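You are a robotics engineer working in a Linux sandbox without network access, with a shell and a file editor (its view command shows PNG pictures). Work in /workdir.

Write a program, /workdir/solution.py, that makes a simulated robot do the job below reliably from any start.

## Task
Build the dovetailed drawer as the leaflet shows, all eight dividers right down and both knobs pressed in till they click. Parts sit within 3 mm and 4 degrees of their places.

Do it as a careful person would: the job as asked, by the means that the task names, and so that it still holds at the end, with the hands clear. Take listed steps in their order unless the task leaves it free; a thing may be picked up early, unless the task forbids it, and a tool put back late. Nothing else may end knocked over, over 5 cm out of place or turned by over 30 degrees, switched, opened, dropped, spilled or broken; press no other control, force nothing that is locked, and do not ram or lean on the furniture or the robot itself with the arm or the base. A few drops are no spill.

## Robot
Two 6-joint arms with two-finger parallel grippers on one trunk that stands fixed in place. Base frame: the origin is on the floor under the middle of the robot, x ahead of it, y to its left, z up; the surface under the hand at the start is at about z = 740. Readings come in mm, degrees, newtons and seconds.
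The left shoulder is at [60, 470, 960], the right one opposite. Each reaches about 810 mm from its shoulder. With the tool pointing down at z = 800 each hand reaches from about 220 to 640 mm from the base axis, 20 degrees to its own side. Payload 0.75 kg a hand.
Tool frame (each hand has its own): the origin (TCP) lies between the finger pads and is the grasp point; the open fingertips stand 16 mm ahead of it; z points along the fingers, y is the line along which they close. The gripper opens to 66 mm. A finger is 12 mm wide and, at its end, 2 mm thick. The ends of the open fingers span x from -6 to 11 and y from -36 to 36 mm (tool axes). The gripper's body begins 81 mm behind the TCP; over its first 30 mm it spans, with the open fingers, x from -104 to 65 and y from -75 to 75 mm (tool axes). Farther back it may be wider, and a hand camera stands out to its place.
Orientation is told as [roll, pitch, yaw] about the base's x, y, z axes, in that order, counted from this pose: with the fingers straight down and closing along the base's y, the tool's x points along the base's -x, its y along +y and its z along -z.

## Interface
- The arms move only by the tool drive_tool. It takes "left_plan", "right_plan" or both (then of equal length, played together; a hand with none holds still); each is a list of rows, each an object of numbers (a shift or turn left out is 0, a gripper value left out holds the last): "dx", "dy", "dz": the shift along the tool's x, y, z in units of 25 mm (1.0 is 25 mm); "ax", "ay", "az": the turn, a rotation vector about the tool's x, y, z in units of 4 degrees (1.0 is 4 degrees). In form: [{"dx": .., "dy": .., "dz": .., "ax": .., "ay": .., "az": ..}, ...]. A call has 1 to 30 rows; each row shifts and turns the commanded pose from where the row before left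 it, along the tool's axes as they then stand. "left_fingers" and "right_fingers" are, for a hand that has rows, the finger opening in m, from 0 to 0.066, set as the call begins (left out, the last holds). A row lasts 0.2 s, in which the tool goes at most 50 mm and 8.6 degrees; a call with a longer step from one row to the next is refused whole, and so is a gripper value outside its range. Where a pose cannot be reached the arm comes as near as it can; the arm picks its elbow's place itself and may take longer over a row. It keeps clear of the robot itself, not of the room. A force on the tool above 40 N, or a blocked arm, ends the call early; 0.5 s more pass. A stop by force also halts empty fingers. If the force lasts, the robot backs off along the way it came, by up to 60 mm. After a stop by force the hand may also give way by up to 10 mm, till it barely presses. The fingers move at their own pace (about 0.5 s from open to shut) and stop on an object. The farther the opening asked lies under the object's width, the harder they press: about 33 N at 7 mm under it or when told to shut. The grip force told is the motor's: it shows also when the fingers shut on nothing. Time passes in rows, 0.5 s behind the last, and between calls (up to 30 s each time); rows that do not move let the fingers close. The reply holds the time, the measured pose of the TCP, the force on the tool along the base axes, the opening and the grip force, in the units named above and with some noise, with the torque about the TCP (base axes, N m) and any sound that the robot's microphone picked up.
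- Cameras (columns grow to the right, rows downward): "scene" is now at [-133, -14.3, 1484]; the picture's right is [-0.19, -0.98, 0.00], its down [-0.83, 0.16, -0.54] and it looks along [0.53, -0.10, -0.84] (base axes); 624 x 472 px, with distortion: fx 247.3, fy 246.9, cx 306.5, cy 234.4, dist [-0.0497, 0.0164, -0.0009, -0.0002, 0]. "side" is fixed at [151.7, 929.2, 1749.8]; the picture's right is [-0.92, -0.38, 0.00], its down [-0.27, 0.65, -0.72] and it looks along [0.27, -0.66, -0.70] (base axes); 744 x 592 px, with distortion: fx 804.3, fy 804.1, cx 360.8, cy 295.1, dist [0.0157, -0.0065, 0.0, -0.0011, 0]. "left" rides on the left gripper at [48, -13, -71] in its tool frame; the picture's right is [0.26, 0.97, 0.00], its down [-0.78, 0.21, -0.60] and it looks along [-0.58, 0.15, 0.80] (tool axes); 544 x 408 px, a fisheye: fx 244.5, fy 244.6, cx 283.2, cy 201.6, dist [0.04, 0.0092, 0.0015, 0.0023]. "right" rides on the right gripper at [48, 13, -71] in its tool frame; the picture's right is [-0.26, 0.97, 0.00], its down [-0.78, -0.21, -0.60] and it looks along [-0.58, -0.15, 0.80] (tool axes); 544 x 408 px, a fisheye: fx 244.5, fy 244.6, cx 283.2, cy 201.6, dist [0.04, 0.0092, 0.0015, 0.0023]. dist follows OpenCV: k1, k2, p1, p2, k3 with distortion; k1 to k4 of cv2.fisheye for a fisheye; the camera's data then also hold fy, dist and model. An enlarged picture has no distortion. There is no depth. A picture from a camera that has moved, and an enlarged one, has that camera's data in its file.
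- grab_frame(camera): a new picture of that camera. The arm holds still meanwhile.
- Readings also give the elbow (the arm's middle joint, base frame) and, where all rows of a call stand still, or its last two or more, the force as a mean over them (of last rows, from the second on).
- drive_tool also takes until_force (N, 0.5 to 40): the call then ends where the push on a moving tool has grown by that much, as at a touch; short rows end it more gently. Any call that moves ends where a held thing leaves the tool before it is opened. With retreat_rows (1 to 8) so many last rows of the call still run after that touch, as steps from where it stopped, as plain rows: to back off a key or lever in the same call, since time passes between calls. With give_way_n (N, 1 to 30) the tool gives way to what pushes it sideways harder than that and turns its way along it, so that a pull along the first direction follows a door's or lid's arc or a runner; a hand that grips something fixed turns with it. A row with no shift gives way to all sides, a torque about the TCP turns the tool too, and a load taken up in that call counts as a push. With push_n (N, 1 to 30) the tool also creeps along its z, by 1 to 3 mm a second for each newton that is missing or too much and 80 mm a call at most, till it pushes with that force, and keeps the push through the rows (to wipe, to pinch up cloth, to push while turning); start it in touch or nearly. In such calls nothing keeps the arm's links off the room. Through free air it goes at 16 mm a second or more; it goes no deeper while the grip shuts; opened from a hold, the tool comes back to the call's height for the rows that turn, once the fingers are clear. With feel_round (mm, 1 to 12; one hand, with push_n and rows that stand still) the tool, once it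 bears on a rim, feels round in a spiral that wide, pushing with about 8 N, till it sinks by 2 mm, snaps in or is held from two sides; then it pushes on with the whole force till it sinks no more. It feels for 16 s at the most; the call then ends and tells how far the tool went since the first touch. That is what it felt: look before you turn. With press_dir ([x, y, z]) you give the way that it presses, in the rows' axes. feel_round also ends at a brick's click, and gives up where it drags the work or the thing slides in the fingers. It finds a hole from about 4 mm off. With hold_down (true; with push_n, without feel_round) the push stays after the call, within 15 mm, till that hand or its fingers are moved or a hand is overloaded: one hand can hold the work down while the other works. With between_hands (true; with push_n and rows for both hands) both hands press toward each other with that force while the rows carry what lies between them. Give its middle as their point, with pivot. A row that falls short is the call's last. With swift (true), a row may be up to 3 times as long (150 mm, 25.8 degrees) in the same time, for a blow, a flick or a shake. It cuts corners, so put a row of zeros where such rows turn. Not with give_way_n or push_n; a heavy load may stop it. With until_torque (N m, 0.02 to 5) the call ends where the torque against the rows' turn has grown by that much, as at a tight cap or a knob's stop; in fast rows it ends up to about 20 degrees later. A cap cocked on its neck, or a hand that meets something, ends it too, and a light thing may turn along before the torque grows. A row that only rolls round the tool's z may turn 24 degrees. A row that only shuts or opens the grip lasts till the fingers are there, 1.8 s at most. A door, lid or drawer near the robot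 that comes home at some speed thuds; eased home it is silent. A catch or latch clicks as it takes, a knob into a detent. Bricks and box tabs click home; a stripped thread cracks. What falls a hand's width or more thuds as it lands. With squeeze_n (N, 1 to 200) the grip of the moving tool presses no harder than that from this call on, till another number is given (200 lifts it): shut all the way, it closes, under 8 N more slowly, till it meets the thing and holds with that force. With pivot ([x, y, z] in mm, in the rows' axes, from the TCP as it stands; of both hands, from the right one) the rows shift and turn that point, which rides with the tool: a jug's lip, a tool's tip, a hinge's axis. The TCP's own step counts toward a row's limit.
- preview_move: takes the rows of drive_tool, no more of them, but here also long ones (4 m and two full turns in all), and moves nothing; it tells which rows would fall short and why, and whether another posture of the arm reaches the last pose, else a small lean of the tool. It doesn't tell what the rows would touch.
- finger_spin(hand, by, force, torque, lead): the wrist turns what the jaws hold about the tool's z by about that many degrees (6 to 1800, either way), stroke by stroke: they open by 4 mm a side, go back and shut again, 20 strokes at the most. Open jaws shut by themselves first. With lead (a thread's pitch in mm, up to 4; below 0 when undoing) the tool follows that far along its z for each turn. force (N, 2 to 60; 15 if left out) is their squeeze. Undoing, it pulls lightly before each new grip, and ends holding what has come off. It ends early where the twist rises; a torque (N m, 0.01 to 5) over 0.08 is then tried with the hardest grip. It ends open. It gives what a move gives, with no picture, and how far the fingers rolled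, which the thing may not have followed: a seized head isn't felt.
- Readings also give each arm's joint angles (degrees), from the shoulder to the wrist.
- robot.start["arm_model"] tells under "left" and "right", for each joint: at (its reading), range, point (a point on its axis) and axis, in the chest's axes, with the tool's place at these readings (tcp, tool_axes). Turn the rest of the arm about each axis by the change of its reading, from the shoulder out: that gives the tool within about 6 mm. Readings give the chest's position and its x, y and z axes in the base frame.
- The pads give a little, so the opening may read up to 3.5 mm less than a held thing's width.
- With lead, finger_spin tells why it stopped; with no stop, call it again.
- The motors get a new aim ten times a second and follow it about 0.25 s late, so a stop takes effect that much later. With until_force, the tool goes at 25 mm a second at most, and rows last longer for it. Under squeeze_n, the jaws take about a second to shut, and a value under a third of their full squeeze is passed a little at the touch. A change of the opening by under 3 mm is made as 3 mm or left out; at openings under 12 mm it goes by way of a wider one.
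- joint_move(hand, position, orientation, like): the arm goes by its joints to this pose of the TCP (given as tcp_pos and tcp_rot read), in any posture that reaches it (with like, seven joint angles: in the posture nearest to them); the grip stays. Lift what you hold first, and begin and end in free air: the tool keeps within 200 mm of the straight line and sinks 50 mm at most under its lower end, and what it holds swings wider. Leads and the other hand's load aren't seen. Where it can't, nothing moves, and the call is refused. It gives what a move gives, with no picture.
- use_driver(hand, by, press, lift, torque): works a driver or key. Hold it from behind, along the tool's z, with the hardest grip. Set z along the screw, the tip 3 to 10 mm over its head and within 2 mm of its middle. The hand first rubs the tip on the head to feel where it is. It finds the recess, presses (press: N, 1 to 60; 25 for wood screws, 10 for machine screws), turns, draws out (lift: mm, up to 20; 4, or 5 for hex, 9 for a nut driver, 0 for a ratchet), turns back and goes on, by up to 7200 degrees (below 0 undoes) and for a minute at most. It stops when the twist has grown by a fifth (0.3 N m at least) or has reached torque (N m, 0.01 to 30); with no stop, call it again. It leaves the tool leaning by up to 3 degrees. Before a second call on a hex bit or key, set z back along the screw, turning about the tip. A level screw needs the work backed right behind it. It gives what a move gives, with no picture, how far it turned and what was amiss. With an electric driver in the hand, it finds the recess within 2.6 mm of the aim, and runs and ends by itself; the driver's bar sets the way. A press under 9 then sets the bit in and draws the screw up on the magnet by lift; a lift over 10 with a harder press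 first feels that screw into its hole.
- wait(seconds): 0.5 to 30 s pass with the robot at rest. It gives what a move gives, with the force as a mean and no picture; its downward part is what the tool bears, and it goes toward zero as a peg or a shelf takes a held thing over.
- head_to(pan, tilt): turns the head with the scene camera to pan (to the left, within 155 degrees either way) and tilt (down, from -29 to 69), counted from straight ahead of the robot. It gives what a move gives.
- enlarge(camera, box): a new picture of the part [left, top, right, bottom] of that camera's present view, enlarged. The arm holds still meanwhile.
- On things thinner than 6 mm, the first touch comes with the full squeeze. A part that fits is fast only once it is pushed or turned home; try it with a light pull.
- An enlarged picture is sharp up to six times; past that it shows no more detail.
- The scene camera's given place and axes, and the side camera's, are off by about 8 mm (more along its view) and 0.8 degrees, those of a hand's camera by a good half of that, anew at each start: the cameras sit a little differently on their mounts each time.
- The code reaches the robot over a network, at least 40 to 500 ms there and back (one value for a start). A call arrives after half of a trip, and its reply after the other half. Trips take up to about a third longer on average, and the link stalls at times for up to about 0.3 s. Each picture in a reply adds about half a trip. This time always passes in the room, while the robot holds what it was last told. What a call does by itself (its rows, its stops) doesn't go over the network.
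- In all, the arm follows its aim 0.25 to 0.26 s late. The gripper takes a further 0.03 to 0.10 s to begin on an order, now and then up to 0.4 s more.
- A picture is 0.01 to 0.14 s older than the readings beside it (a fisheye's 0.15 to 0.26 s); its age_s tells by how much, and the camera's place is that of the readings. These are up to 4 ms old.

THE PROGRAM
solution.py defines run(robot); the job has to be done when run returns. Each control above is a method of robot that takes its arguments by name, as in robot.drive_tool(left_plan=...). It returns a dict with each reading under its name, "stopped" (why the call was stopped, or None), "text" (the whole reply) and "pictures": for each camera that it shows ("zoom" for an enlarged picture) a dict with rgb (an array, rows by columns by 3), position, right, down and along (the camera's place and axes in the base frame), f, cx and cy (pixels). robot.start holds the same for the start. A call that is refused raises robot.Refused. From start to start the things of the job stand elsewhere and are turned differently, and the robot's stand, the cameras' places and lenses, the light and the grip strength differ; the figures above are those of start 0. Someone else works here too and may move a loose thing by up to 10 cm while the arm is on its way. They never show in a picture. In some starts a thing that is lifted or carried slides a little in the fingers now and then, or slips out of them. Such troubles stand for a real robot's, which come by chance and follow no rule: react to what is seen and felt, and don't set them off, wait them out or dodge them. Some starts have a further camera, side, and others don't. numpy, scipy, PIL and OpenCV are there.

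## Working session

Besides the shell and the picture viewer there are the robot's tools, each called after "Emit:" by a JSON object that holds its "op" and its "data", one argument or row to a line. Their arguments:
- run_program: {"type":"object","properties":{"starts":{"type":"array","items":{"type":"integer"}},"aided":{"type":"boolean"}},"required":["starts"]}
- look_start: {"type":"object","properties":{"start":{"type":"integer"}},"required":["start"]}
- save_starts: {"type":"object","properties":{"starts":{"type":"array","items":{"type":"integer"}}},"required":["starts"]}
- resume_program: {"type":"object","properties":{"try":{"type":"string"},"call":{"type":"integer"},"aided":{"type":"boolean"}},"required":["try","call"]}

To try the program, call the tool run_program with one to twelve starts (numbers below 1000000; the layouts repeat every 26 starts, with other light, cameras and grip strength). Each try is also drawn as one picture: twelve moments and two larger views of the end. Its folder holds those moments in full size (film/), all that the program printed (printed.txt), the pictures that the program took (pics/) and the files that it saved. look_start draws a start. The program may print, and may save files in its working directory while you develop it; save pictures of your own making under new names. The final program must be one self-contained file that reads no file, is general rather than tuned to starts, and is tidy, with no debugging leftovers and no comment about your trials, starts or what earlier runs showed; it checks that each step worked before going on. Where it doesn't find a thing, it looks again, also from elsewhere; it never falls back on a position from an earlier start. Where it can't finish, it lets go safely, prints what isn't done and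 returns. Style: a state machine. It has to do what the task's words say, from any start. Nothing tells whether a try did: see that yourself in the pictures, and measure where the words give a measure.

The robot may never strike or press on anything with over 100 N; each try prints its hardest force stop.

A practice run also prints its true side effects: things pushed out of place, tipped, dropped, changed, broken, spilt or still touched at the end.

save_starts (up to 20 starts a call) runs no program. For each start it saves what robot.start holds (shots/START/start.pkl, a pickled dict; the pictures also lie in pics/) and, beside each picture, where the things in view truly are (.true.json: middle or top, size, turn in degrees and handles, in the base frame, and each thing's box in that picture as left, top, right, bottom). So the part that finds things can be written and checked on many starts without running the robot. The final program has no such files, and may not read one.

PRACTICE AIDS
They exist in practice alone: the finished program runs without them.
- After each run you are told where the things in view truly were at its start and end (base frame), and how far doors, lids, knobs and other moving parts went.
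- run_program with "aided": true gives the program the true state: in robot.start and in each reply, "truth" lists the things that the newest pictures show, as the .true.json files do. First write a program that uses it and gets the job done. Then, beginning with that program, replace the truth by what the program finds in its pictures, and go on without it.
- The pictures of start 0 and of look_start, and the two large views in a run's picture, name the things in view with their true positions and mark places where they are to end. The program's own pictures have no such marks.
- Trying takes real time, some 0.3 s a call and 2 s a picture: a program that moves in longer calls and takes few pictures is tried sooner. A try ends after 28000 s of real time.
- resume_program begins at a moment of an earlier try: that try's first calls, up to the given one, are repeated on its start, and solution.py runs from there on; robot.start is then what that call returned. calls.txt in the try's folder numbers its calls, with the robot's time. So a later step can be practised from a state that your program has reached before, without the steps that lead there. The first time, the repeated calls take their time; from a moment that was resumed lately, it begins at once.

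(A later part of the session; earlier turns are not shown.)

```bash
cd /workdir; cat dev/d_arm.py
```

```text
# ---------------------------------------------------------------- arms

DOWN = np.diag([-1.0, 1.0, -1.0])
REACH = 588.0
OVERHEAD = TABLE + WALL + 24
JOINT_LOW = np.array([-170, -85, 12, -165, 8, -171]) * DEG
JOINT_HIGH = np.array([170, 80.8, 160, 165, 122, 171]) * DEG


def tool_pose(reply, hand):
    axes = Rotation.from_euler("xyz", reply[hand + "_tcp_rot"], degrees=True).as_matrix()
    return pose(reply[hand + "_tcp_pos"], axes @ DOWN)


class Chain:
    """An arm's joints: waist, shoulder, elbow, forearm roll, wrist pitch and wrist roll, all 0 when upright."""

    AXES = (EZ, EY, EY, EZ, EY, EZ)

    def __init__(self, start, hand):
        model = start["arm_model"][hand]
        points = np.array(model["point"] + [model["tcp"]])[[1, 3, 5, 7]]
        self.shoulder = points[0] + start["chest position"]
        self.upper, self.fore, self.palm = np.linalg.norm(np.diff(points, axis=0), axis=1)

    def frames(self, q):
        """The frame of each link, and last that of the tool."""
        T, out = pose(self.shoulder), []
        for axis, angle, length in zip(self.AXES, q, (0, self.upper, self.fore, 0, 0, self.palm)):
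            T = T @ pose(axes=turn(axis * angle))
            out.append(T)
            T = T @ pose(EZ * length)
        return out + [T]

    def tool(self, q):
        return self.frames(q)[-1]

    def jacobian(self, q):
        """Shift and turn of the tool for each joint, in the base's axes."""
        *links, tool = self.frames(q)
        axes = np.array([T[:3, :3] @ axis for T, axis in zip(links, self.AXES)])
        return np.vstack([np.cross(axes, tool[:3, 3] - np.array(links)[:, :3, 3]).T, axes.T])

    def joints(self, T):
        x, y, z = T[:3, 3] - self.palm * T[:3, 2] - self.shoulder
        reach = np.linalg.norm((x, y, z))
        elbow = np.arccos(np.clip((reach ** 2 - self.upper ** 2 - self.fore ** 2) / (2 * self.upper * self.fore), -1, 1))
        shoulder = np.arctan2(np.hypot(x, y), z) - np.arctan2(self.fore * np.sin(elbow), self.upper + self.fore * np.cos(elbow))
        waist = np.arctan2(y, x)
        M = (turn(EZ * waist) @ turn(EY * (shoulder + elbow))).T @ T[:3, :3]
        return np.array([waist, shoulder, elbow, np.arctan2(M[1, 2], M[0, 2]), np.arccos(np.clip(M[2, 2], -1, 1)),
                         np.arctan2(M[2, 1], -M[2, 0])])


class Trouble(Exception):
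    """A step did not go as it should."""


class Missing(Trouble):
    """A thing is not where it was thought to be."""


class Calibration:
    """Where the tool truly is at given joint readings; a Kalman filter learns it from the hand camera."""

    # Shift and tilt of the arm's foot, joint offsets, sag of the links, shift and turn of the tool.
    SPREAD = np.r_[12, 12, 5, [0.5 * DEG] * 2, np.array([1, 0.6, 0.6, 1, 1, 2]) * DEG, [0.6 * DEG] * 4, [3] * 3, [2 * DEG] * 3]
    DRIFT = np.r_[[0.7] * 3, np.zeros(12), [0.3] * 3, [0.25 * DEG] * 3]

    def __init__(self, chain):
        self.chain, self.state, self.covariance = chain, np.zeros(len(self.SPREAD)), np.diag(self.SPREAD ** 2)
        self.last = None

    def tool(self, q, state=None):
        s = self.state if state is None else state
        upper, fore, hand = np.sin(np.cumsum(q[[1, 2, 4]]))
        sag = np.array([0, s[11] * upper + s[12] * fore, s[13] * fore, 0, s[14] * hand, 0])
        foot = pose(s[:3]) @ about(self.chain.shoulder, (s[3], s[4], 0))
        return foot @ self.chain.tool(q + s[5:11] + sag) @ pose(s[15:18], turn(s[18:21]))

    def joints(self, T):
        """The readings at which the tool is truly at this pose."""
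        q = self.chain.joints(T)
        for _ in range(4):
            q = self.chain.joints(T @ inverse(self.tool(q)) @ self.chain.tool(q))
        return q

    def doubt(self, q):
        """The freedoms of the tool's pose at these readings, about its place and in the base's axes."""
        if self.last is not None:
            way = np.linalg.norm((q - self.last) * (1, 1, 1, 0.5, 0.5, 0.3))
            self.covariance += np.diag(self.DRIFT ** 2) * min(1.0, 0.03 + way / (40 * DEG))
        self.last, here = q, self.tool(q)
        steps = np.diag(self.SPREAD) * 0.01
        slope = np.array([twist(here, self.tool(q, self.state + step)) / step.sum() for step in steps]).T
        freedoms = np.linalg.cholesky(slope @ self.covariance @ slope.T)
        self.gain = np.linalg.solve(freedoms, slope @ self.covariance).T
        self.freedoms = freedoms
        return freedoms

    def learn(self, T, covariance):
        """Takes in the pose that a fit has found within the freedoms last given."""
        for _ in range(3):
            self.state = self.state + self.gain @ np.linalg.solve(self.freedoms, twist(self.tool(self.last), T))
        self.covariance = self.covariance - self.gain @ (np.eye(6) - covariance) @ self.gain.T


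class Arm:
    """Moves a tool to true poses: the aims that it sends allow for the joints' sag and friction."""

    STILL = np.array([0.012, 0.06, 0.04, 0.03, 0.03, 0.02]) * DEG
    JOINT_MARGINS = np.array([12, 6, 12, 12, 12, 12]) * DEG
    MOST_BIAS = np.r_[[9.0] * 3, [1.5 * DEG] * 3]

    def __init__(self, rig, hand):
        self.rig, self.hand, self.side = rig, hand, 1 if hand == "left" else -1
        self.chain = Chain(rig.reply, hand)
        self.calibration = Calibration(self.chain)
        self.q = self.chain.joints(tool_pose(rig.reply, hand))
        self.aim = self.chain.tool(self.q)
        self.wanted, self.heading, self.bias = self.q, np.ones(6), np.zeros(6)
        self.given_mount, self.pictures = inverse(self.aim) @ camera_pose(rig.reply["pictures"][hand]), 1
        self.mount = self.find_mount(rig.reply["pictures"][hand])
        self.held, self.grip = None, np.eye(4)
        self.rest = flat(330, self.side * 560, 1040, self.side * 20 * DEG) @ pose(axes=DOWN)

    def find_mount(self, picture):
        """The camera's true pose on the tool, from the fingers in its picture."""
        camera = Frame(self.given_mount)
        fit = Fit([View(picture, camera)], self.fingers(np.eye(4), BLADES, "finger"))
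        fit.free([camera], camera.T, leeway(4, 0.3))
        if fit.seek().refine((3, 2, 1, 0.8)).support()[0] < 0.6:
            fit.undo()
        return camera.T

    @property
    def other(self):
        return self.rig.right if self.hand == "left" else self.rig.left

    @property
    def pose(self):
        return self.calibration.tool(self.q)

    @property
    def planned(self):
        return self.calibration.tool(self.wanted)

    @property
    def opening(self):
        return self.rig.reply[self.hand + "_width"]

    @property
    def squeeze(self):
        return self.rig.reply[self.hand + "_finger_force"]

    def grips(self, part):
        return -4.5 < self.opening - span(part, inverse(part.T) @ self.pose) < 1.5

    def read(self, T):
        """Takes in a new reading of the tool's pose."""
        self.q = self.chain.joints(T)
        if self.held:
            self.held.T = self.pose @ self.grip

    def read_camera(self, T):
        """Takes in the camera's pose, which is newer than the last reading; the two agree on average."""
        self.pictures += 1
        seen = inverse(tool_pose(self.rig.reply, self.hand)) @ T
        self.given_mount = between(self.given_mount, seen, 1 / self.pictures)
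        self.read(T @ inverse(self.given_mount))

    def fingers(self, T, solids=FINGERS, kind="arm"):
        return [Body(kind, T @ pose(EY * side * self.opening / 2), solids[side]) for side in (-1, 1)]

    def bodies(self):
        links = self.chain.frames(self.q)
        return self.fingers(self.pose) + [Body("arm", self.pose, PALM)] + [Body("arm", links[k], LINK) for k in (1, 2)]

    def aim_for(self, q, heading):
        """The commanded pose that brings the joints to these readings when they come in these directions."""
        upper, fore = np.sin(np.cumsum(q[1:3]))
        load = 0.55 * upper + 0.45 * fore
        sag = np.array([0, 1.9 * load, 0.4, 0, 0, 0])
        friction = np.array([0.12, 0.25 + 1.15 * load, 0.43, 0.13, 0.16, 0.15])
        return nudged(self.chain.tool(q - (sag - heading * friction) * DEG), self.bias)

    def send(self, aims, opening=None, **options):
        """Plays commanded poses; gives the reason if the arm was stopped."""
        rows = []
        for aim in aims:
            start, (distance, angle) = self.aim, apart(self.aim, aim)
            count = int(max(distance / 48, angle / (8.3 * DEG))) + 1
            for k in range(1, count + 1):
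                step = inverse(self.aim) @ between(start, aim, k / count)
                rows.append(dict(zip(("dx", "dy", "dz", "ax", "ay", "az"),
                                     np.r_[step[:3, 3] / 25, turn_of(step) / (4 * DEG)].tolist())))
                self.aim = between(start, aim, k / count)
        if opening is not None:
            options[self.hand + "_fingers"] = float(np.clip(opening, 0, 66)) / 1000
        for k in range(0, len(rows), 30):
            reply = self.rig.call("drive_tool", **{self.hand + "_plan": rows[k:k + 30]}, **options)
            if reply["stopped"] or "out of reach" in reply["text"]:
                self.wanted, self.aim = self.q, self.chain.tool(self.q)
                return reply["stopped"] or "out of reach"
        return None

    def follow(self, path, opening=None, learning=0.3):
        """Goes through these joint readings, one a row. Coming down in free air, it learns by how much it misses."""
        aims = []
        for q in path:
            moves = np.abs(q - self.wanted) > self.STILL
            self.heading = np.where(moves, np.sign(q - self.wanted), self.heading)
            self.wanted = np.where(moves, q, self.wanted)
            aims.append(self.aim_for(q, self.heading))
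        self.wanted = path[-1]
        stopped = self.send(aims + aims[-1:], opening)
        if stopped:
            raise Trouble(f"the {self.hand} arm was stopped: {stopped}")
        if self.heading[1] > 0:
            miss = twist(self.chain.tool(self.q), self.chain.tool(self.wanted))
            self.bias = np.clip(self.bias + learning * miss, -self.MOST_BIAS, self.MOST_BIAS)

    def straight(self, start, goal, step):
        """The joint readings along a straight line between true poses, so many mm apart."""
        distance, angle = apart(start, goal)
        count = int(max(distance, angle * 250) / step) + 1
        return [self.joints(between(start, goal, k / count)) for k in range(1, count + 1)]

    def joints(self, T):
        return np.clip(self.calibration.joints(self.in_reach(T)), JOINT_LOW, JOINT_HIGH)

    def line(self, goal, step=20.0, **options):
        self.follow(self.straight(self.planned, goal, step), **options)

    def home_in(self, via, goal, tolerance, tries=5):
        """Comes to the goal by the same short way again and again, till it ends within the tolerance."""
        limits = np.r_[tolerance, tolerance, max(tolerance, 0.8), [0.7 * tolerance * DEG] * 3]
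        for k in range(tries):
            self.follow(self.straight(self.planned, via, 5) + self.straight(via, goal, 1.5), learning=0)
            miss = twist(self.pose, self.planned)
            if np.abs(miss / limits).max() < 1 + k / 4:
                break
            self.bias = np.clip(self.bias + 0.6 * miss, -self.MOST_BIAS, self.MOST_BIAS)

    @staticmethod
    def miss_between(A, B):
        return np.linalg.norm(twist(A, B) * (1, 1, 0.5, 50, 50, 100))

    def in_reach(self, T):
        """The pose, drawn toward the shoulder where it lies too far out."""
        wrist = T[:3, 3] - T[:3, 2] * self.chain.palm - self.chain.shoulder
        return pose(-unit(wrist * (1, 1, 0)) * max(0, np.linalg.norm(wrist) - REACH - 8)) @ T

    def lowest(self, T):
        """The height of the lowest point of the fingers and their load, with the tool at this pose."""
        points = [carry(T, box([0], (-33, 33), [TIP]))] + ([Body(self.held.kind, T @ self.grip).corners()] if self.held else [])
        return np.vstack(points)[:, 2].min()

    def overhead(self, T):
        """The pose raised till the hand and its load pass over everything on the table."""
        return lifted(T, max(0, OVERHEAD - self.lowest(T)))

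    def travel(self, goal, opening=None):
        """Rises, goes across on the near side of the table, and comes down at the goal."""
        start = self.planned
        up, over = self.overhead(start), self.overhead(goal)
        marks = [up[:3, 3], over[:3, 3]]
        if np.linalg.norm(marks[0] - marks[1]) > 150:
            marks[1:1] = [np.r_[min(mark[0], 470), mark[1:]] for mark in marks]
        way = np.cumsum([0] + [np.linalg.norm(b - a) + 1e-6 for a, b in zip(marks, marks[1:])])
        swing = np.linspace(*(self.calibration.joints(self.in_reach(T)) for T in (up, over)), 9)
        yaws = np.unwrap([np.arctan2(*self.calibration.tool(q)[1::-1, 1]) for q in swing])
        yaw = yaws[-1] - yaws[0]
        count = int(max(way[-1] / 28, abs(yaw) / (5 * DEG), np.ptp(swing, axis=0).max() / (6 * DEG))) + 4
        path = self.straight(start, up, 20.0)
        for share in (1 - np.cos(np.linspace(0, np.pi, count)[1:])) / 2:
            axes = turn(EZ * yaw * share) @ between(up, pose(axes=turn(-EZ * yaw)) @ over, share)[:3, :3]
            place = np.array([np.interp(share * way[-1], way, axis) for axis in np.transpose(marks)])
            path.append(self.joints(self.overhead(pose(place, axes))))
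        self.follow(path + self.straight(over, goal, 20.0), opening=opening)

    def withdraw(self):
        if apart(self.pose, self.rest)[0] > 40:
            self.travel(self.rest)

    def strain(self, T, height=0):
        """0 for a pose that is reached with ease, also from this height above it."""
        q = self.calibration.joints(T)
        wrist = np.linalg.norm(self.chain.frames(q)[4][:3, 3] - self.chain.shoulder)
        tightness = (1 - np.minimum(q - JOINT_LOW, JOINT_HIGH - q) / self.JOINT_MARGINS).clip(0)
        strain = (20 * (tightness ** 2).sum() + (max(0, wrist - REACH + 45) / 30) ** 2 + (max(0, wrist - REACH) / 2) ** 2
                  + self.miss_between(self.calibration.tool(q.clip(JOINT_LOW, JOINT_HIGH)), T))
        return max(strain, self.strain(lifted(T, height))) if height and strain < 100 else strain

    def jump(self, goal):
        """Goes by the robot's own joint move, after which the commanded pose is known exactly."""
        q, self.bias = self.joints(goal), np.zeros(6)
        self.heading = np.where(np.abs(q - self.wanted) > 0.5 * DEG, np.sign(q - self.wanted), self.heading)
        aim = self.aim_for(q, self.heading)
        angles = Rotation.from_matrix(aim[:3, :3] @ DOWN).as_euler("xyz", degrees=True)
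        self.rig.call("joint_move", hand=self.hand, position=aim[:3, 3].tolist(), orientation=angles.tolist(),
                      like=list(self.rig.reply[self.hand + "_joint angles"]))
        self.wanted, self.aim = q, aim

    def back_off(self, shift):
        """Leaves what the tool has pressed on, from wherever the robot's own pressing has left its aim."""
        self.send([pose(shift * share) @ self.aim for share in np.linspace(0.2, 1, 5)])
        self.jump(self.pose)

    def set_fingers(self, opening, rows=4):
        self.send([self.aim] * rows, opening)


class Rig:
    """The robot with its newest readings."""

    def __init__(self, robot):
        self.robot, self.reply = robot, robot.start
        self.left, self.right = self.arms = Arm(self, "left"), Arm(self, "right")

    def call(self, control, **arguments):
        try:
            self.reply = getattr(self.robot, control)(**arguments)
        except self.robot.Refused as refusal:
            raise Trouble(f"{control} was refused: {refusal}") from None
        for arm in self.arms:
            arm.read(tool_pose(self.reply, arm.hand))
        return self.reply

    def picture(self, camera, box=None):
        if box is None:
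            return self.robot.grab_frame(camera=camera)["pictures"][camera]
        return self.robot.enlarge(camera=camera, box=[int(v) for v in box])["pictures"]["zoom"]
```

```bash
cd /workdir; cat dev/e_find.py
```

```text
# ---------------------------------------------------------------- searching the table

class TopView:
    """Pictures laid flat on planes over the table, in which the outlines of upright boxes are searched."""

    CELL, WAYS, RIM = 2.0, 24, 90

    def __init__(self, views, low, high, table_rim=None):
        self.views, self.low = views, np.array(low, float)
        self.size = np.ceil((np.array(high) - low) / self.CELL).astype(int)
        cells = np.mgrid[-self.RIM:self.size[0] + self.RIM, -self.RIM:self.size[1] + self.RIM]
        self.grid, self.planes = cells.transpose(1, 2, 0) * self.CELL + low, {}
        angles = np.arange(self.WAYS) * 2 * np.pi / self.WAYS
        self.normals = np.c_[np.cos(angles), np.sin(angles)].astype(np.float32)
        self.turned_away = np.moveaxis((self.grid - views[0].camera.T[:2, 3]) @ self.normals.T > 0, 2, 0)
        self.table_rim = self.grey_patch() if table_rim is None else table_rim
        self.on_table = self.filled([self.table_rim], self.low, self.size)

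    def flatten(self, z):
        """The colours on a plane, how wooden they are, and where the pictures show them."""
        shape = self.grid.shape[:2]
        points = np.c_[self.grid.reshape(-1, 2), np.full(shape[0] * shape[1], z)]
        rgb, margin = np.zeros(shape + (3,), np.float32), np.zeros(shape)
        for view in self.views:
            uv = view.pixels(points).reshape(*shape, 2)
            room = np.minimum(uv, np.array([view.width, view.height]) - uv).min(2)
            rgb[room > margin] = view.colours(uv)[room > margin]
            margin = np.maximum(margin, room)
        warmth = cv2.blur(np.log((rgb[..., 0] + 15) / (rgb[..., 2] + 15)), (3, 3))
        table = np.percentile(warmth[margin > 0], 25) if margin.any() else 0
        return rgb, np.clip((warmth - np.float32(table) - 0.05) / 0.15, 0, 1), margin > 4

    def grey_patch(self):
        """The rim of the largest grey patch."""
        _, wood, seen = self.flatten(TABLE)
        inner = np.s_[self.RIM:-self.RIM, self.RIM:-self.RIM]
        grey = cv2.erode(((wood < 0.5) & seen)[inner].astype(np.uint8), np.ones((7, 7)))
        _, labels, stats, _ = cv2.connectedComponentsWithStats(grey)
        if len(stats) < 2:
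            raise Trouble("the table is not to be seen")
        points = self.grid[inner][labels == 1 + np.argmax(stats[1:, cv2.CC_STAT_AREA])]
        return points[ConvexHull(points).vertices]

    @classmethod
    def filled(cls, polygons, low, size):
        """A map of cells that is 1 inside these convex polygons."""
        out = np.zeros(size, np.uint8)
        for corners in polygons:
            cells = np.round((corners[:, :2] - low) / cls.CELL).astype(np.int32)
            cv2.fillConvexPoly(out, cv2.convexHull(cells[:, ::-1].copy()), 1)
        return out

    def plane(self, z):
        """How clearly wood ends at each cell, for each way that its edge may face."""
        if z not in self.planes:
            rgb, wood, seen = self.flatten(z)
            light = np.log(rgb.sum(2) + 60)
            out = np.zeros(self.turned_away.shape, np.float32)
            for weight, feature, size in ((170, woodness(rgb), 0.1), (85, light, 0.06)):
                slope = np.stack([cv2.Sobel(feature, cv2.CV_32F, i, 1 - i) / -4 for i in (0, 1)], axis=2)
                strength = (slope ** 2).sum(2)
                along = np.moveaxis(unit(slope) @ self.normals.T, 2, 0)
                share = along * along if feature is light else np.maximum(along, 0) ** 2
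                out += weight * strength / (strength + size ** 2) * (share * share) ** 2
            self.planes[z] = (out * cv2.dilate(wood, np.ones((15, 15))) * seen).astype(np.uint8)
        return self.planes[z]

    def search(self, members, count):
        """The likeliest poses of the first member; they may be half a turn off."""
        samples, layers = [], {}
        for body in members:
            if body.kind == "knob":
                continue
            (length, width), T = body.solid.high[:2], inverse(members[0].T) @ body.T
            foot, top = round(body.T[2, 3]), round(body.T[2, 3] + body.solid.top)
            if (foot, top) not in layers:
                layers[foot, top] = np.where(self.turned_away, self.plane(top), self.plane(foot))
            for k in range(4):
                out, along = (length, width) if k % 2 == 0 else (width, length)
                side = T @ flat(0, 0, 0, k * np.pi / 2)
                for s in np.linspace(-0.9, 0.9, int((8 + along / 8) / len(members) ** 0.6)):
                    samples.append((layers[foot, top], carry(side, (out, s * along, 0)), yaw_of(side)))
        maps, points, ways = zip(*samples)
        best, best_yaw = np.zeros(self.size, np.uint16), np.zeros(self.size)
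        for yaw in np.arange(0, np.pi, 1.2 * self.CELL / np.abs(points).max()):
            cells = np.round(carry(flat(0, 0, 0, yaw), points)[:, :2] / self.CELL).astype(int) + self.RIM
            facings = np.round((np.array(ways) + yaw) / (2 * np.pi) * self.WAYS).astype(int) % self.WAYS
            score = np.zeros(self.size, np.uint16)
            for layer, (i, j), facing in zip(maps, cells, facings):
                score += layer[facing, i:i + self.size[0], j:j + self.size[1]]
            best_yaw[score > best] = yaw
            best = np.maximum(best, score)
        best *= self.on_table
        peaks = np.argwhere((best == cv2.dilate(best, np.ones((11, 11)))) & (best > 0))
        peaks = peaks[np.argsort(-best[tuple(peaks.T)].astype(int))[:count]]
        return [flat(*(self.low + peak * self.CELL), members[0].T[2, 3], best_yaw[tuple(peak)]) for peak in peaks]


def put(members, T):
    """Moves bodies together, the first one to this pose."""
    motion = T @ inverse(members[0].T)
    for body in members:
        body.T = motion @ body.T


def overlap(body, others):
    """Whether the body reaches into any of the others."""
    low, high = body.solid.low + 3, body.solid.high - 3
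    points = carry(body.T, np.stack(np.meshgrid(*np.linspace(low, high, 9).T), -1).reshape(-1, 3))
    return any(other.solid.depth(carry(inverse(other.T), points)).min() < 0 for other in others)


def fit_either_way(views, members, others, distance=0.0, flips=(0, np.pi)):
    """Fits the members as they stand and turned end for end, and leaves them the better way; gives the support.

    The camera's distance from them may be in doubt by so many mm."""
    start, camera, results = members[0].T, views[0].camera, []
    for flip in flips:
        put(members, start @ flat(0, 0, 0, flip))
        fit, place = Fit(views, members, others), camera.T
        fit.slide(members, (12, 4), 2)
        fit.free([camera], np.eye(4), np.r_[unit(start[:3, 3] - place[:3, 3]) * distance, 0, 0, 0][:, None])
        support, points = fit.seek(1500, (5, 3, 2)).refine((2, 1.5, 1)).support()
        results.append(((support - 0.45) * points, support * points / (points + 30), members[0].T))
        camera.T = place
    _, support, best = max(results, key=lambda result: result[0])
    put(members, best)
    return support


def find(top, members, others, count, distance=0.0, known=False, turnable=True):
    """Puts the members where the pictures bear them out best, clear of the others; gives the support.

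    Their last place is tried too if it is known; if they are not turnable, they keep about their heading."""
    last = members[0].T
    results = [(0.0, last)]
    for guess in [last] * known + top.search(members, 60):
        put(members, guess)
        if len(results) <= count + known and not overlap(members[0], others):
            flips = (0, np.pi) if turnable else [np.pi * (apart(guess, last)[1] > np.pi / 2)]
            support = fit_either_way(top.views, members, others, distance, flips)
            results.append((0.0 if overlap(members[0], others) else support, members[0].T))
    support, best = max(results, key=lambda result: result[0])
    put(members, best)
    return support


class Fallen:
    """Searches round a part's last place for it, however it lies. Guesses are rows of x, y, z, yaw, pitch and roll."""

    def __init__(self, views, part, others, reach):
        self.views, self.part, self.others, self.reach = views, part, others, reach
        self.dice = np.random.default_rng(0)
        self.use = np.argsort(part.solid.rank)[:500 if part.kind == "knob" else 160]
        self.points = part.solid.point[self.use] - part.solid.middle
        for view in views:
            view.overlook(others)

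    def ground(self, places):
        """The height of what is known to stand at these places."""
        low, high = places.min((0, 1)), places.max((0, 1))
        grid = np.mgrid[low[0]:high[0] + 3:3, low[1]:high[1] + 3:3]
        floor = np.c_[grid.reshape(2, -1).T, np.full(grid[0].size, TABLE)]
        eye, share = np.r_[(low + high) / 2, 1e5], np.ones(len(floor))
        for body in self.others:
            share = np.minimum(share, body.solid.first_hit(carry(inverse(body.T), eye), carry(inverse(body.T), floor)))
        cells = ((places - low) / 3).round().astype(int)
        return (eye[2] + share * (TABLE - eye[2])).reshape(grid[0].shape)[cells[..., 0], cells[..., 1]]

    def guesses(self, count):
        """Poses that rest on something: most of them level, on a face, and heading about as the part last did."""
        dice, knob, quarter = self.dice, self.part.kind == "knob", np.pi / 2
        yaw = yaw_of(self.part.T) + dice.uniform(-1, 1, count) * (np.pi if knob else dice.choice((0.3, 0.8, quarter), count))
        pitch = dice.normal(size=count) * dice.choice((0, 0, 0.2), count) - quarter * knob * (dice.random(count) < 0.2)
        roll = quarter * (dice.integers(4, size=count) + dice.random(count) * (dice.random(count) < 0.5))
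        place = self.part.centre()[:2] + dice.normal(size=(count, 2)) * dice.uniform(0.2, 0.6, (count, 1)) * self.reach
        points = self.points[:80] @ Rotation.from_euler("ZYX", np.c_[yaw, pitch, roll]).as_matrix().transpose(0, 2, 1)
        height = (self.ground(points[..., :2] + place[:, None]) - points[..., 2]).max(1)
        return np.c_[place, height, yaw, pitch, roll]

    def scores(self, guesses, tolerance):
        """How much of each guess's outline lies near edges of the pictures."""
        solid, axes = self.part.solid, Rotation.from_euler("ZYX", guesses[:, 3:]).as_matrix()
        normals, total = (solid.normal1[self.use], solid.normal2[self.use]), 0
        for view in self.views:
            eyes = np.einsum("ni,nij->nj", view.camera.T[:3, 3] - guesses[:, :3], axes)
            facing1, facing2 = (eyes @ normal.T > (normal * self.points).sum(1) for normal in normals)
            i, j = np.nonzero(facing1 != facing2)
            here, ahead, outside = (view.pixels(np.einsum("nij,nj->ni", axes[i], (self.points + step)[j]) + guesses[i, :3])
                                    for step in (0, solid.along[self.use], sum(normals)))
            normal = (ahead - here)[:, ::-1] * (1, -1)
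            normal *= np.sign((normal * (outside - here)).sum(1))[:, None]
            layer = np.round(np.arctan2(normal[:, 1], normal[:, 0]) / (2 * np.pi) * FACINGS).astype(int)
            u, v = (here + 0.5).clip(0, (view.width - 1, view.height - 1)).astype(int).T
            outline, darker, lighter = (view.edge_distances()[k, v, u] for k in (
                layer % FACINGS, layer % FACINGS + FACINGS, (layer + FACINGS // 2) % FACINGS + FACINGS))
            width = tolerance * view.focal[0] / np.linalg.norm(eyes, axis=1)[i]
            worth = np.maximum(1 - outline / width, 0.7 * (1 - np.minimum(darker, lighter) / width)).clip(0)
            total = total + np.bincount(i, worth, len(guesses)) / (np.bincount(i, minlength=len(guesses)) + 5)
        return total

    def candidates(self, count):
        """The best of many guesses climb, each by itself, to better poses near them."""
        guesses = np.array_split(self.guesses(int(8000 + 200 * self.reach)), 20)
        seeds = np.vstack([some[np.argsort(-self.scores(some, 8))[:4]] for some in guesses])
        spread = np.r_[1, 1, 0.5, np.array([0.7, 0.5]) / self.part.solid.high[0], 0.04]
        for tolerance in (8, 6, 5, 4, 3, 2.5, 2, 2):
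            steps = self.dice.normal(size=(len(seeds), 70, 6)) * self.dice.random((len(seeds), 70, 1)) * spread * tolerance
            steps[:, 0] = 0
            scores = self.scores((seeds[:, None] + steps).reshape(-1, 6), tolerance).reshape(len(seeds), -1)
            seeds = seeds + steps[np.arange(len(seeds)), scores.argmax(1)]
        return [pose(seed[:3], Rotation.from_euler("ZYX", seed[3:]).as_matrix()) @ pose(-self.part.solid.middle)
                for seed in seeds[np.argsort(-scores.max(1))[:count]]]

    def find(self, likely=()):
        """Puts the part where the pictures bear it out best; gives the support."""
        part, results = self.part, []
        over = about(part.solid.middle, (EZ if part.kind == "knob" else EX) * np.pi)
        for T in list(likely) + [T @ flip for T in self.candidates(8) for flip in (np.eye(4), over)]:
            part.T = T
            fit = Fit(self.views, [part], self.others)
            fit.free([part], T @ pose(part.solid.middle), leeway(np.array([6, 3, 3]), np.array([6, 2, 2])))
            support, points = fit.seek(1500, (5, 3, 2)).refine((2, 1.5, 1)).support()
            support *= part.centre()[2] > TABLE and not overlap(part, self.others)
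            results.append(((support - 0.3) * points, support * points / (points + 15), part.T))
        _, support, part.T = max(results, key=lambda result: result[0])
        return support
```

```bash
cd /workdir; cat dev/f_bench.py dev/g_drag.py
```

```text
# ---------------------------------------------------------------- what stands on the table

BOARDS, DIVIDERS = ("side", "back", "face"), ("long", "short")
GROOVES = dict(side=LONG_AT, back=SHORT_AT, face=SHORT_AT)
HOSTS = dict(side=["bottom"], back=["side"], face=["side"], knob=["face"], long=["side"], short=["back", "face"])
HEAD_POSES = ((0, 52), (8, 44), (-8, 58))
SLIP = leeway(np.array([3, 0, 3]), np.array([0, 3, 0]))
SIDE_PLAY = leeway(np.array([0.6, 0, 0]))
BOARD_PLAY = leeway(np.array([0, 0.5, 0]), np.array([0, 0, 0.1]))
GIVE = leeway(np.array([0.5, 0.3, 0.5]), np.array([0.3, 0.4, 0.3]))


def stand(kind, place=(0, 0, 0)):
    return Body(kind, flat(*(EZ * TABLE + place)))


def brightness(views, body):
    """Of the top of a board."""
    points = carry(body.T, [(x, 0, WALL) for x in range(-90, 91, 10)])
    seen = [view.colours(view.pixels(points)[None])[0][view.inside(view.pixels(points))] for view in views]
    return np.median(np.vstack(seen).sum(1))


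def face_right_way(views, board):
    """Turns a standing board end for end if the grooves show in the other rim of its top."""
    rim = THICKNESS[board.kind] / 2 - 1.5
    points = carry(board.T, [(x + step, y, WALL) for x in GROOVES[board.kind] for y in (rim, -rim) for step in (-8, 0, 8)])
    contrast = np.zeros(2)
    for view in views:
        uv = view.pixels(points).reshape(-1, 6, 2)
        seen = (view.inside(uv, 2) & (view.hits(view.screens, points) > 1).reshape(-1, 6)).all(1)
        rgb = view.colours(uv)[seen].reshape(-1, 2, 3, 3)
        contrast += np.linalg.norm(rgb[:, :, 1] - rgb[:, :, ::2].mean(2), axis=2).sum(0)
    if contrast[1] > contrast[0]:
        board.T = board.T @ flat(0, 0, 0, np.pi)


def lie_right_way(views, board, others):
    """Turns a lying board over if its plain face shows grooves, or its grooved face shows none."""
    evidence, side = 0, np.sign(board.T[2, 1])
    for view in views:
        for x in GROOVES[board.kind]:
            points = carry(board.T, box(x + np.arange(-8, 9), [side * THICKNESS[board.kind] / 2], range(16, 50, 4)))
            uv = view.pixels(points).reshape(17, -1, 2)
            seen = (view.inside(uv, 2) & (view.hits(view.screens + others, points) > 1).reshape(17, -1)).all(0)
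            if seen.sum() > 2:
                light = np.log(np.median(view.colours(uv)[:, seen].sum(2), axis=1) + 60)
                evidence += min(np.abs(light[2:] - light[:-2]).max(), 0.24) - 0.12
    if evidence * side < 0:
        board.T = board.T @ about(board.solid.middle, EX * np.pi)


class Bench:
    """Keeps track of all parts by looking."""

    def __init__(self, rig):
        self.rig = rig
        self.bottom, self.back, self.face = stand("bottom"), stand("back"), stand("face")
        self.sides = [stand("side"), stand("side")]
        self.longs = [stand("long", (0, y, SLOT_FLOOR)) for y in slots(3)]
        self.shorts = [stand("short", (0, y, SLOT_FLOOR)) for y in slots(5)]
        self.knobs = [stand("knob", cradle) for cradle in CRADLES]
        # Things that stand on the table by themselves, each followed by what it carries.
        self.groups = [[stand("short_holder")] + self.shorts, [stand("long_holder")] + self.longs, [self.bottom],
                       [self.back], [self.face], self.sides[:1], self.sides[1:], [stand("tray")] + self.knobs]
        self.bodies = [body for group in self.groups for body in group]
        self.camera = self.whole = self.table_rim = None
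        self.surveyed, self.head_turns = False, 0
        self.built, self.confirmed, self.bottom.place = self.group_of(self.bottom), set(), np.eye(4)
        # Parts that have fallen or were set down: strays lie anyhow at a known place, lost ones are yet to be found.
        self.strays, self.lost = [], []

    def group_of(self, body):
        return next(group for group in self.groups if body in group)

    def seat(self, kind, place):
        """The true pose of a place in the drawer: each of its ends lies where the part that takes it stands."""
        ends, half = [], SOLIDS[kind].high[0]
        for end in carry(place, [(-half, 0, 0), (half, 0, 0)]):
            host = min((body for body in self.built if body.kind in HOSTS[kind]),
                       key=lambda body: np.linalg.norm(body.place[:3, 3] - end))
            ends.append(carry(host.T @ inverse(host.place), end))
        x, y, _ = ends[1] - ends[0]
        return flat(*np.mean(ends, axis=0)[:2], TABLE + place[2, 3], np.arctan2(y, x))

    def aim_head(self):
        """Each call takes the head to another of its poses."""
        pan, tilt = HEAD_POSES[self.head_turns % len(HEAD_POSES)]
        self.head_turns += 1
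        self.rig.call("head_to", pan=pan, tilt=tilt)
        picture = self.rig.picture("scene")
        self.camera = Frame(camera_pose(picture))
        self.whole = View(picture, self.camera)

    def zoom(self, points):
        """An enlarged view from the head that takes in these points."""
        uv, size = self.whole.pixels(np.array(points, float)), np.array([self.whole.width, self.whole.height])
        half = size / 2 * np.clip((np.ptp(uv, axis=0) / size).max(), 1 / 6, 1)
        middle = np.clip((uv.min(0) + uv.max(0)) / 2, half, size - half)
        picture = self.rig.picture("scene", np.r_[middle - half, middle + half].round())
        return View(picture, self.camera, [Body("deck", np.eye(4), DECK)] + self.rig.left.bodies() + self.rig.right.bodies())

    def zoom_on(self, bodies, margin=12):
        return self.zoom(np.vstack([body.corners(margin) for body in bodies]))

    def zoom_round(self, body, reach):
        centre, size = body.centre()[:2], reach + np.linalg.norm(body.solid.high[:2])
        return self.zoom(box(*np.c_[centre - size, centre + size], (TABLE, TABLE + WALL)))

    def hand_view(self, arm):
        picture = self.rig.picture(arm.hand)
        arm.read_camera(camera_pose(picture))
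        giver = arm.other.bodies() if arm.other.held else []
        return View(picture, Frame(arm.pose @ arm.mount), arm.fingers(arm.pose) + giver)

    def survey(self):
        """Finds everything on the table; the first time, also the true height and tilt of the head's camera."""
        first = not self.surveyed
        if first:
            self.aim_head()
        views = [self.zoom(box((225, 900), ys, (TABLE, TABLE + WALL))) for ys in ((190, 660), (-235, 235), (-660, -190))]
        top, found = TopView(views, (230, -660), (840, 660)), []
        self.table_rim = top.table_rim
        for part in list(self.strays):
            self.lose(part)
        for group in list(self.groups):
            last, others = group[0].T, found if first else [body for body in self.bodies if body not in group]
            if find(top, group, others, 6, 20 * first, known=not first, turnable=first or group is not self.built) < 0.47:
                if first:
                    raise Trouble(f"no {group[-1].kind} is to be seen")
                put(group, last)
                if group[0].kind in BOARDS:
                    self.lose(group[0])
            found += group
        if [self.back] in self.groups and [self.face] in self.groups and brightness(views, self.back) < brightness(views, self.face):
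            self.back.T, self.face.T = self.face.T, self.back.T
        fit = Fit(views, found)
        if first:
            fit.free([self.camera], self.camera.T, leeway(np.array([8, 8, 20]), 0.8))
        for group in self.groups:
            fit.slide(group, 30, 4)
        fit.refine((5, 4, 3, 2, 1, 0.8))
        for group in self.groups:
            if group[0].kind in BOARDS:
                face_right_way(views, group[0])
        self.surveyed = True
        return fit

    def anchor(self):
        """Shifts the head's camera, and all that it has seen, to where the arms' readings have them."""
        shift = np.mean([arm.chain.tool(q)[:3, 3] - arm.calibration.tool(q)[:3, 3]
                         for arm in self.rig.arms for q in [arm.calibration.last]], axis=0) * (1, 1, 0)
        for thing in self.bodies + [self.camera]:
            thing.T = pose(shift) @ thing.T
        for arm in self.rig.arms:
            arm.calibration.state[:3] += shift
        self.table_rim = self.table_rim + shift[:2]

    def locate(self, group, reach):
        """Searches for a thing round its last place, with the head's camera."""
        centre = group[0].T[:2, 3]
        top = TopView([self.zoom_round(group[0], reach)], centre - reach, centre + reach, self.table_rim)
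        if find(top, group, [body for body in self.bodies if body not in group], 3, known=True, turnable=False) < 0.45:
            raise Trouble(f"the {group[0].kind} is not where it should be")

    def look(self, arm, focus=(), doubts=None, need=()):
        """Looks with the hand, and with the head at the focus; fits the hand, its load and the things near it.

        Doubts give wider freedoms to some bodies, in their own axes. The focus, the load and the needed bodies must show."""
        views, doubts = [self.hand_view(arm)], doubts or {}
        if focus:
            views.append(self.zoom_on(focus))
        tool, load = arm.pose, [arm.held] if arm.held else []
        pads = tool @ pose(EZ * (TIP - 4))
        if load:
            self.refit_load(views[:1], arm.held, pads)
        near = [b for b in self.bodies if np.linalg.norm((b.T - tool)[:2, 3]) < 310 or b in focus]
        fit = Fit(views, near, self.bodies)
        hand = fit.free([views[0].camera] + views[0].screens + load, pose(tool[:3, 3]), arm.calibration.doubt(arm.q))
        groups = sorted((group for group in self.groups if any(body in near for body in group)),
                        key=lambda group: min(np.linalg.norm(body.T[:3, 3] - tool[:3, 3]) for body in group))
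        for group in groups[:1]:
            fit.slide(group, 2, 0.7)
        for body, freedoms in doubts.items():
            fit.free([body], body.T @ pose(body.solid.middle), freedoms)
        coarse = len(fit.value)
        for group in groups[1:]:
            fit.slide(group, 2, 0.7)
        fit.solve(coarse)
        for wall in self.built:
            if wall.kind in BOARDS and wall in self.confirmed:
                fit.free([wall], wall.T, SIDE_PLAY if wall.kind == "side" else BOARD_PLAY)
        if load:
            motion = arm.held.T @ inverse(fit.home[arm.held])
            if focus:
                self.refit_load(views, arm.held, motion @ pads)
            fit.home[arm.held] = inverse(motion) @ arm.held.T
            fit.free(load, pads, GIVE)
        fit.refine((1.2, 0.8))
        standing = [body for body in focus if body not in load]
        for bodies, least in ((standing, 0.42), (load, 0.3), (need, 0.32), (near, 0.3)):
            if fit.placed(bodies) < least:
                support = fit.placed(bodies)
                fit.undo()
                raise Missing(f"the {bodies[0].kind} is not where it should be (support {support:.2f})")
        arm.calibration.learn(views[0].camera.T @ inverse(arm.mount), fit.covariance[hand, hand])
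        for holder in self.rig.arms:
            if holder.held:
                holder.grip = inverse(holder.pose) @ holder.held.T
        self.settle([body for body in self.confirmed if body not in doubts])
        return fit

    def refit_load(self, views, part, pads):
        """Finds how far a held part has slid between the pads."""
        start, results = part.T, []
        for scale in (1, 4):
            part.T = start
            fit = Fit(views, [part], self.bodies)
            fit.free([part], pads, SLIP * scale)
            fit.solve(bias=0.02)
            results.append((fit.placed([part]) - 0.02 * scale, part.T))
            if results[-1][0] > 0.45:
                break
        part.T = max(results, key=lambda result: result[0])[1]

    def settle(self, bodies):
        """Once the four walls stand, the other parts of the drawer go by them."""
        if self.face in self.confirmed:
            ends = [(inverse(self.bottom.T) @ board.T - board.place)[1, 3] for board in (self.back, self.face)]
            self.bottom.T = self.bottom.T @ pose(EY * np.mean(ends))
        for body in bodies:
            if body.kind in ("knob", "long", "short"):
                body.T = self.seat(body.kind, body.place)

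    def confirm(self, part):
        """The part is home; a wall keeps only its play across the drawer."""
        self.confirmed.add(part)
        if part.kind in BOARDS:
            home = self.bottom.T @ part.place if part.kind == "side" else self.seat(part.kind, part.place)
            home = flat(*(self.bottom.T @ part.place)[:3, 3], yaw_of(home))
            across = self.bottom.T[:3, 1]
            part.T = pose(across * (across @ (part.T - home)[:3, 3])) @ home
        self.settle([part])

    def slack(self):
        """How much farther apart the back and the face stand than the bottom is wide."""
        return (inverse(self.face.T) @ self.back.T)[1, 3] - 2 * SHOULDER - (THICKNESS["back"] + THICKNESS["face"]) / 2

    def take_out(self, part):
        """The part no longer stands where it stood."""
        self.confirmed.discard(part)
        for group in self.groups + [self.strays, self.lost]:
            if part in group:
                group.remove(part)
        self.groups = [group for group in self.groups if group]

    def lose(self, part):
        self.take_out(part)
        self.bodies = [body for body in self.bodies if body is not part]
        self.lost.append(part)

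    def add_stray(self, part):
        self.take_out(part)
        self.bodies = [body for body in self.bodies if body is not part] + [part]
        self.groups.append([part])
        self.strays.append(part)

    def free_places(self, part):
        """Poses in which the part could stand clear of all else; those that are near to both arms come first."""
        others = [body for body in self.bodies if body is not part]
        room, outline = Room(others), spots(*np.c_[part.solid.low, part.solid.high][:2], 15)
        places = [tray.T @ pose(cradle) for tray in others for cradle in CRADLES if (tray.kind, part.kind) == ("tray", "knob")]
        places = [T for T in places if not overlap(Body(part.kind, T), others)]
        for spot in sorted(spots((280, 520), (-440, 440), 20), key=lambda spot: abs(spot - 250)):
            for yaw in np.arange(8) * np.pi / 4:
                points = spot + np.exp(1j * yaw) * outline
                if points.real.min() > 230 and not room.lack(points, 15).any():
                    places.append(flat(spot.real, spot.imag, TABLE - part.solid.low[2], yaw))
        return places


# ---------------------------------------------------------------- sliding the bottom to the work place

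def spots(xs, ys, step=30):
    """Points over a rectangle, as complex numbers."""
    x, y = (np.linspace(a, b, int((b - a) / step) + 2) for a, b in (xs, ys))
    return (x[:, None] + 1j * y).ravel()


class Room:
    """The free room round places on the table, which are given as complex numbers."""

    LOW, SIZE = np.array([100, -700]), (450, 700)

    def __init__(self, bodies):
        taken = TopView.filled([body.corners() for body in bodies], self.LOW, self.SIZE)
        free, inside = (cv2.distanceTransform(cells, cv2.DIST_L2, 3) for cells in (1 - taken, taken))
        self.map = (free - inside) * TopView.CELL

    def lack(self, places, wanted):
        i, j = (((v - low) / TopView.CELL).astype(int).clip(0, size - 1)
                for v, low, size in zip((places.real, places.imag), self.LOW, self.SIZE))
        return np.maximum(wanted - self.map[i, j], 0)


class Sliding:
    """The bottom is too wide to grip. A fingertip presses on it and drags it, and the rest trails behind."""

    TOUCHES = np.array([0, 100, -100, 100 + 60j, 100 - 60j, -100 + 60j, -100 - 60j])
    TRAIL = np.array([1e6, 450, 450, 350, 350, 350, 350])
    RIM = np.array([p for p in spots((-120, 120), (-75, 75), 20) if abs(p.real) > 119 or abs(p.imag) > 74])
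    WITH_SIDES = spots((-140, 140), (-84, 84), 14)
    WITH_BOARDS = np.r_[spots((-140, 140), (-95, 95)), spots((-85, 85), (-145, -95))]

    def __init__(self, bench):
        loose = [body for body in bench.bodies if body is not bench.bottom]
        self.room, self.later_room = Room(loose), Room([body for body in loose if body.kind != "side"])
        self.shoulders = np.array([complex(*arm.chain.shoulder[:2]) for arm in bench.rig.arms])
        self.place, self.yaw = complex(*bench.bottom.T[:2, 3]), yaw_of(bench.bottom.T)

    def site_cost(self, place, yaw):
        """Low where both arms reach all of the drawer, with its face to the right and room round it."""
        yaw = wrap(yaw, np.pi)
        cost = (((place.real - 383) / 12) ** 2 + ((378 - place.real).clip(0) / 5) ** 2 + ((place.imag + 15) / 45) ** 2
                + (yaw / (6 * DEG)) ** 2)
        for room, shape in ((self.room, self.WITH_SIDES), (self.later_room, self.WITH_BOARDS)):
            cost = cost + (room.lack(place[:, None] + np.exp(1j * yaw)[:, None] * shape, 16).max(1) / 4) ** 2
        return cost

    def outcome(self, touches, shifts):
        """The cost of each row of drags, and the bottom's place and yaw after the first of them."""
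        count = len(touches)
        place, yaw, cost, first = np.full(count, self.place), np.full(count, self.yaw), np.zeros(count), None
        least = self.room.lack(self.place + np.exp(1j * self.yaw) * self.RIM, 16)
        shares = np.linspace(0, 1, 7)
        for touch, shift in zip(touches.T, shifts.T):
            lever = self.TOUCHES[touch] * np.exp(1j * yaw)
            fingers = (place + lever)[:, None] + shift[:, None] * shares
            angle = np.angle((lever + 1e-6) * np.conj(shift))[:, None]
            turned = 2 * np.arctan(np.tan(angle / 2) * np.exp(-np.outer(abs(shift) / self.TRAIL[touch], shares))) - angle
            places, yaws = fingers - lever[:, None] * np.exp(1j * turned), yaw[:, None] + turned
            rims = places[..., None] + np.exp(1j * yaws)[..., None] * self.RIM
            crowding = (self.room.lack(rims, 16) - least).max((1, 2)).clip(0) + (215 - rims.real.min((1, 2))).clip(0) / 3
            reach = abs(fingers[:, :, None] - self.shoulders).max(1).min(1)
            strain = (reach - 630).clip(0) / 10 + self.room.lack(fingers, 45).max(1) / 3
            cost += (crowding / 3) ** 2 + (strain ** 2 + 1 + abs(shift) / 150) * (abs(shift) > 1)
            place, yaw = places[:, -1], yaws[:, -1]
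            first = first or (place, yaw)
        return cost + self.site_cost(place, yaw), first

    def plan(self):
        """The next drag (from, to, and the pose to be expected), or None if the bottom lies well."""
        dice, count = np.random.default_rng(0), 1200
        touches = dice.integers(len(self.TOUCHES), size=(count, 3))
        used = np.arange(3) <= dice.integers(3, size=(count, 1))
        shifts = dice.normal(size=(count, 3, 2)) @ (70, 70j) * used
        for spread in np.geomspace(50, 4, 16):
            best = np.argsort(self.outcome(touches, shifts)[0] + dice.uniform(0, spread / 5, count))[np.arange(count) % 150]
            touches, shifts = touches[best], shifts[best]
            shifts[150:] += dice.normal(size=(count - 150, 3, 2)) @ (spread, spread * 1j) * (shifts[150:] != 0) / 2
        costs, (places, yaws) = self.outcome(touches, shifts)
        k = np.argmin(costs)
        self.cost, self.best = self.site_cost(np.array([self.place]), np.array([self.yaw]))[0], costs[k]
        if self.cost < costs[k] + 1.5:
            return None
        start = self.place + self.TOUCHES[touches[k, 0]] * np.exp(1j * self.yaw)
        ends = [np.array([p.real, p.imag, TABLE + FLOOR]) for p in (start, start + shifts[k, 0])]
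        return *ends, flat(places[k].real, places[k].imag, TABLE, yaws[k])
```

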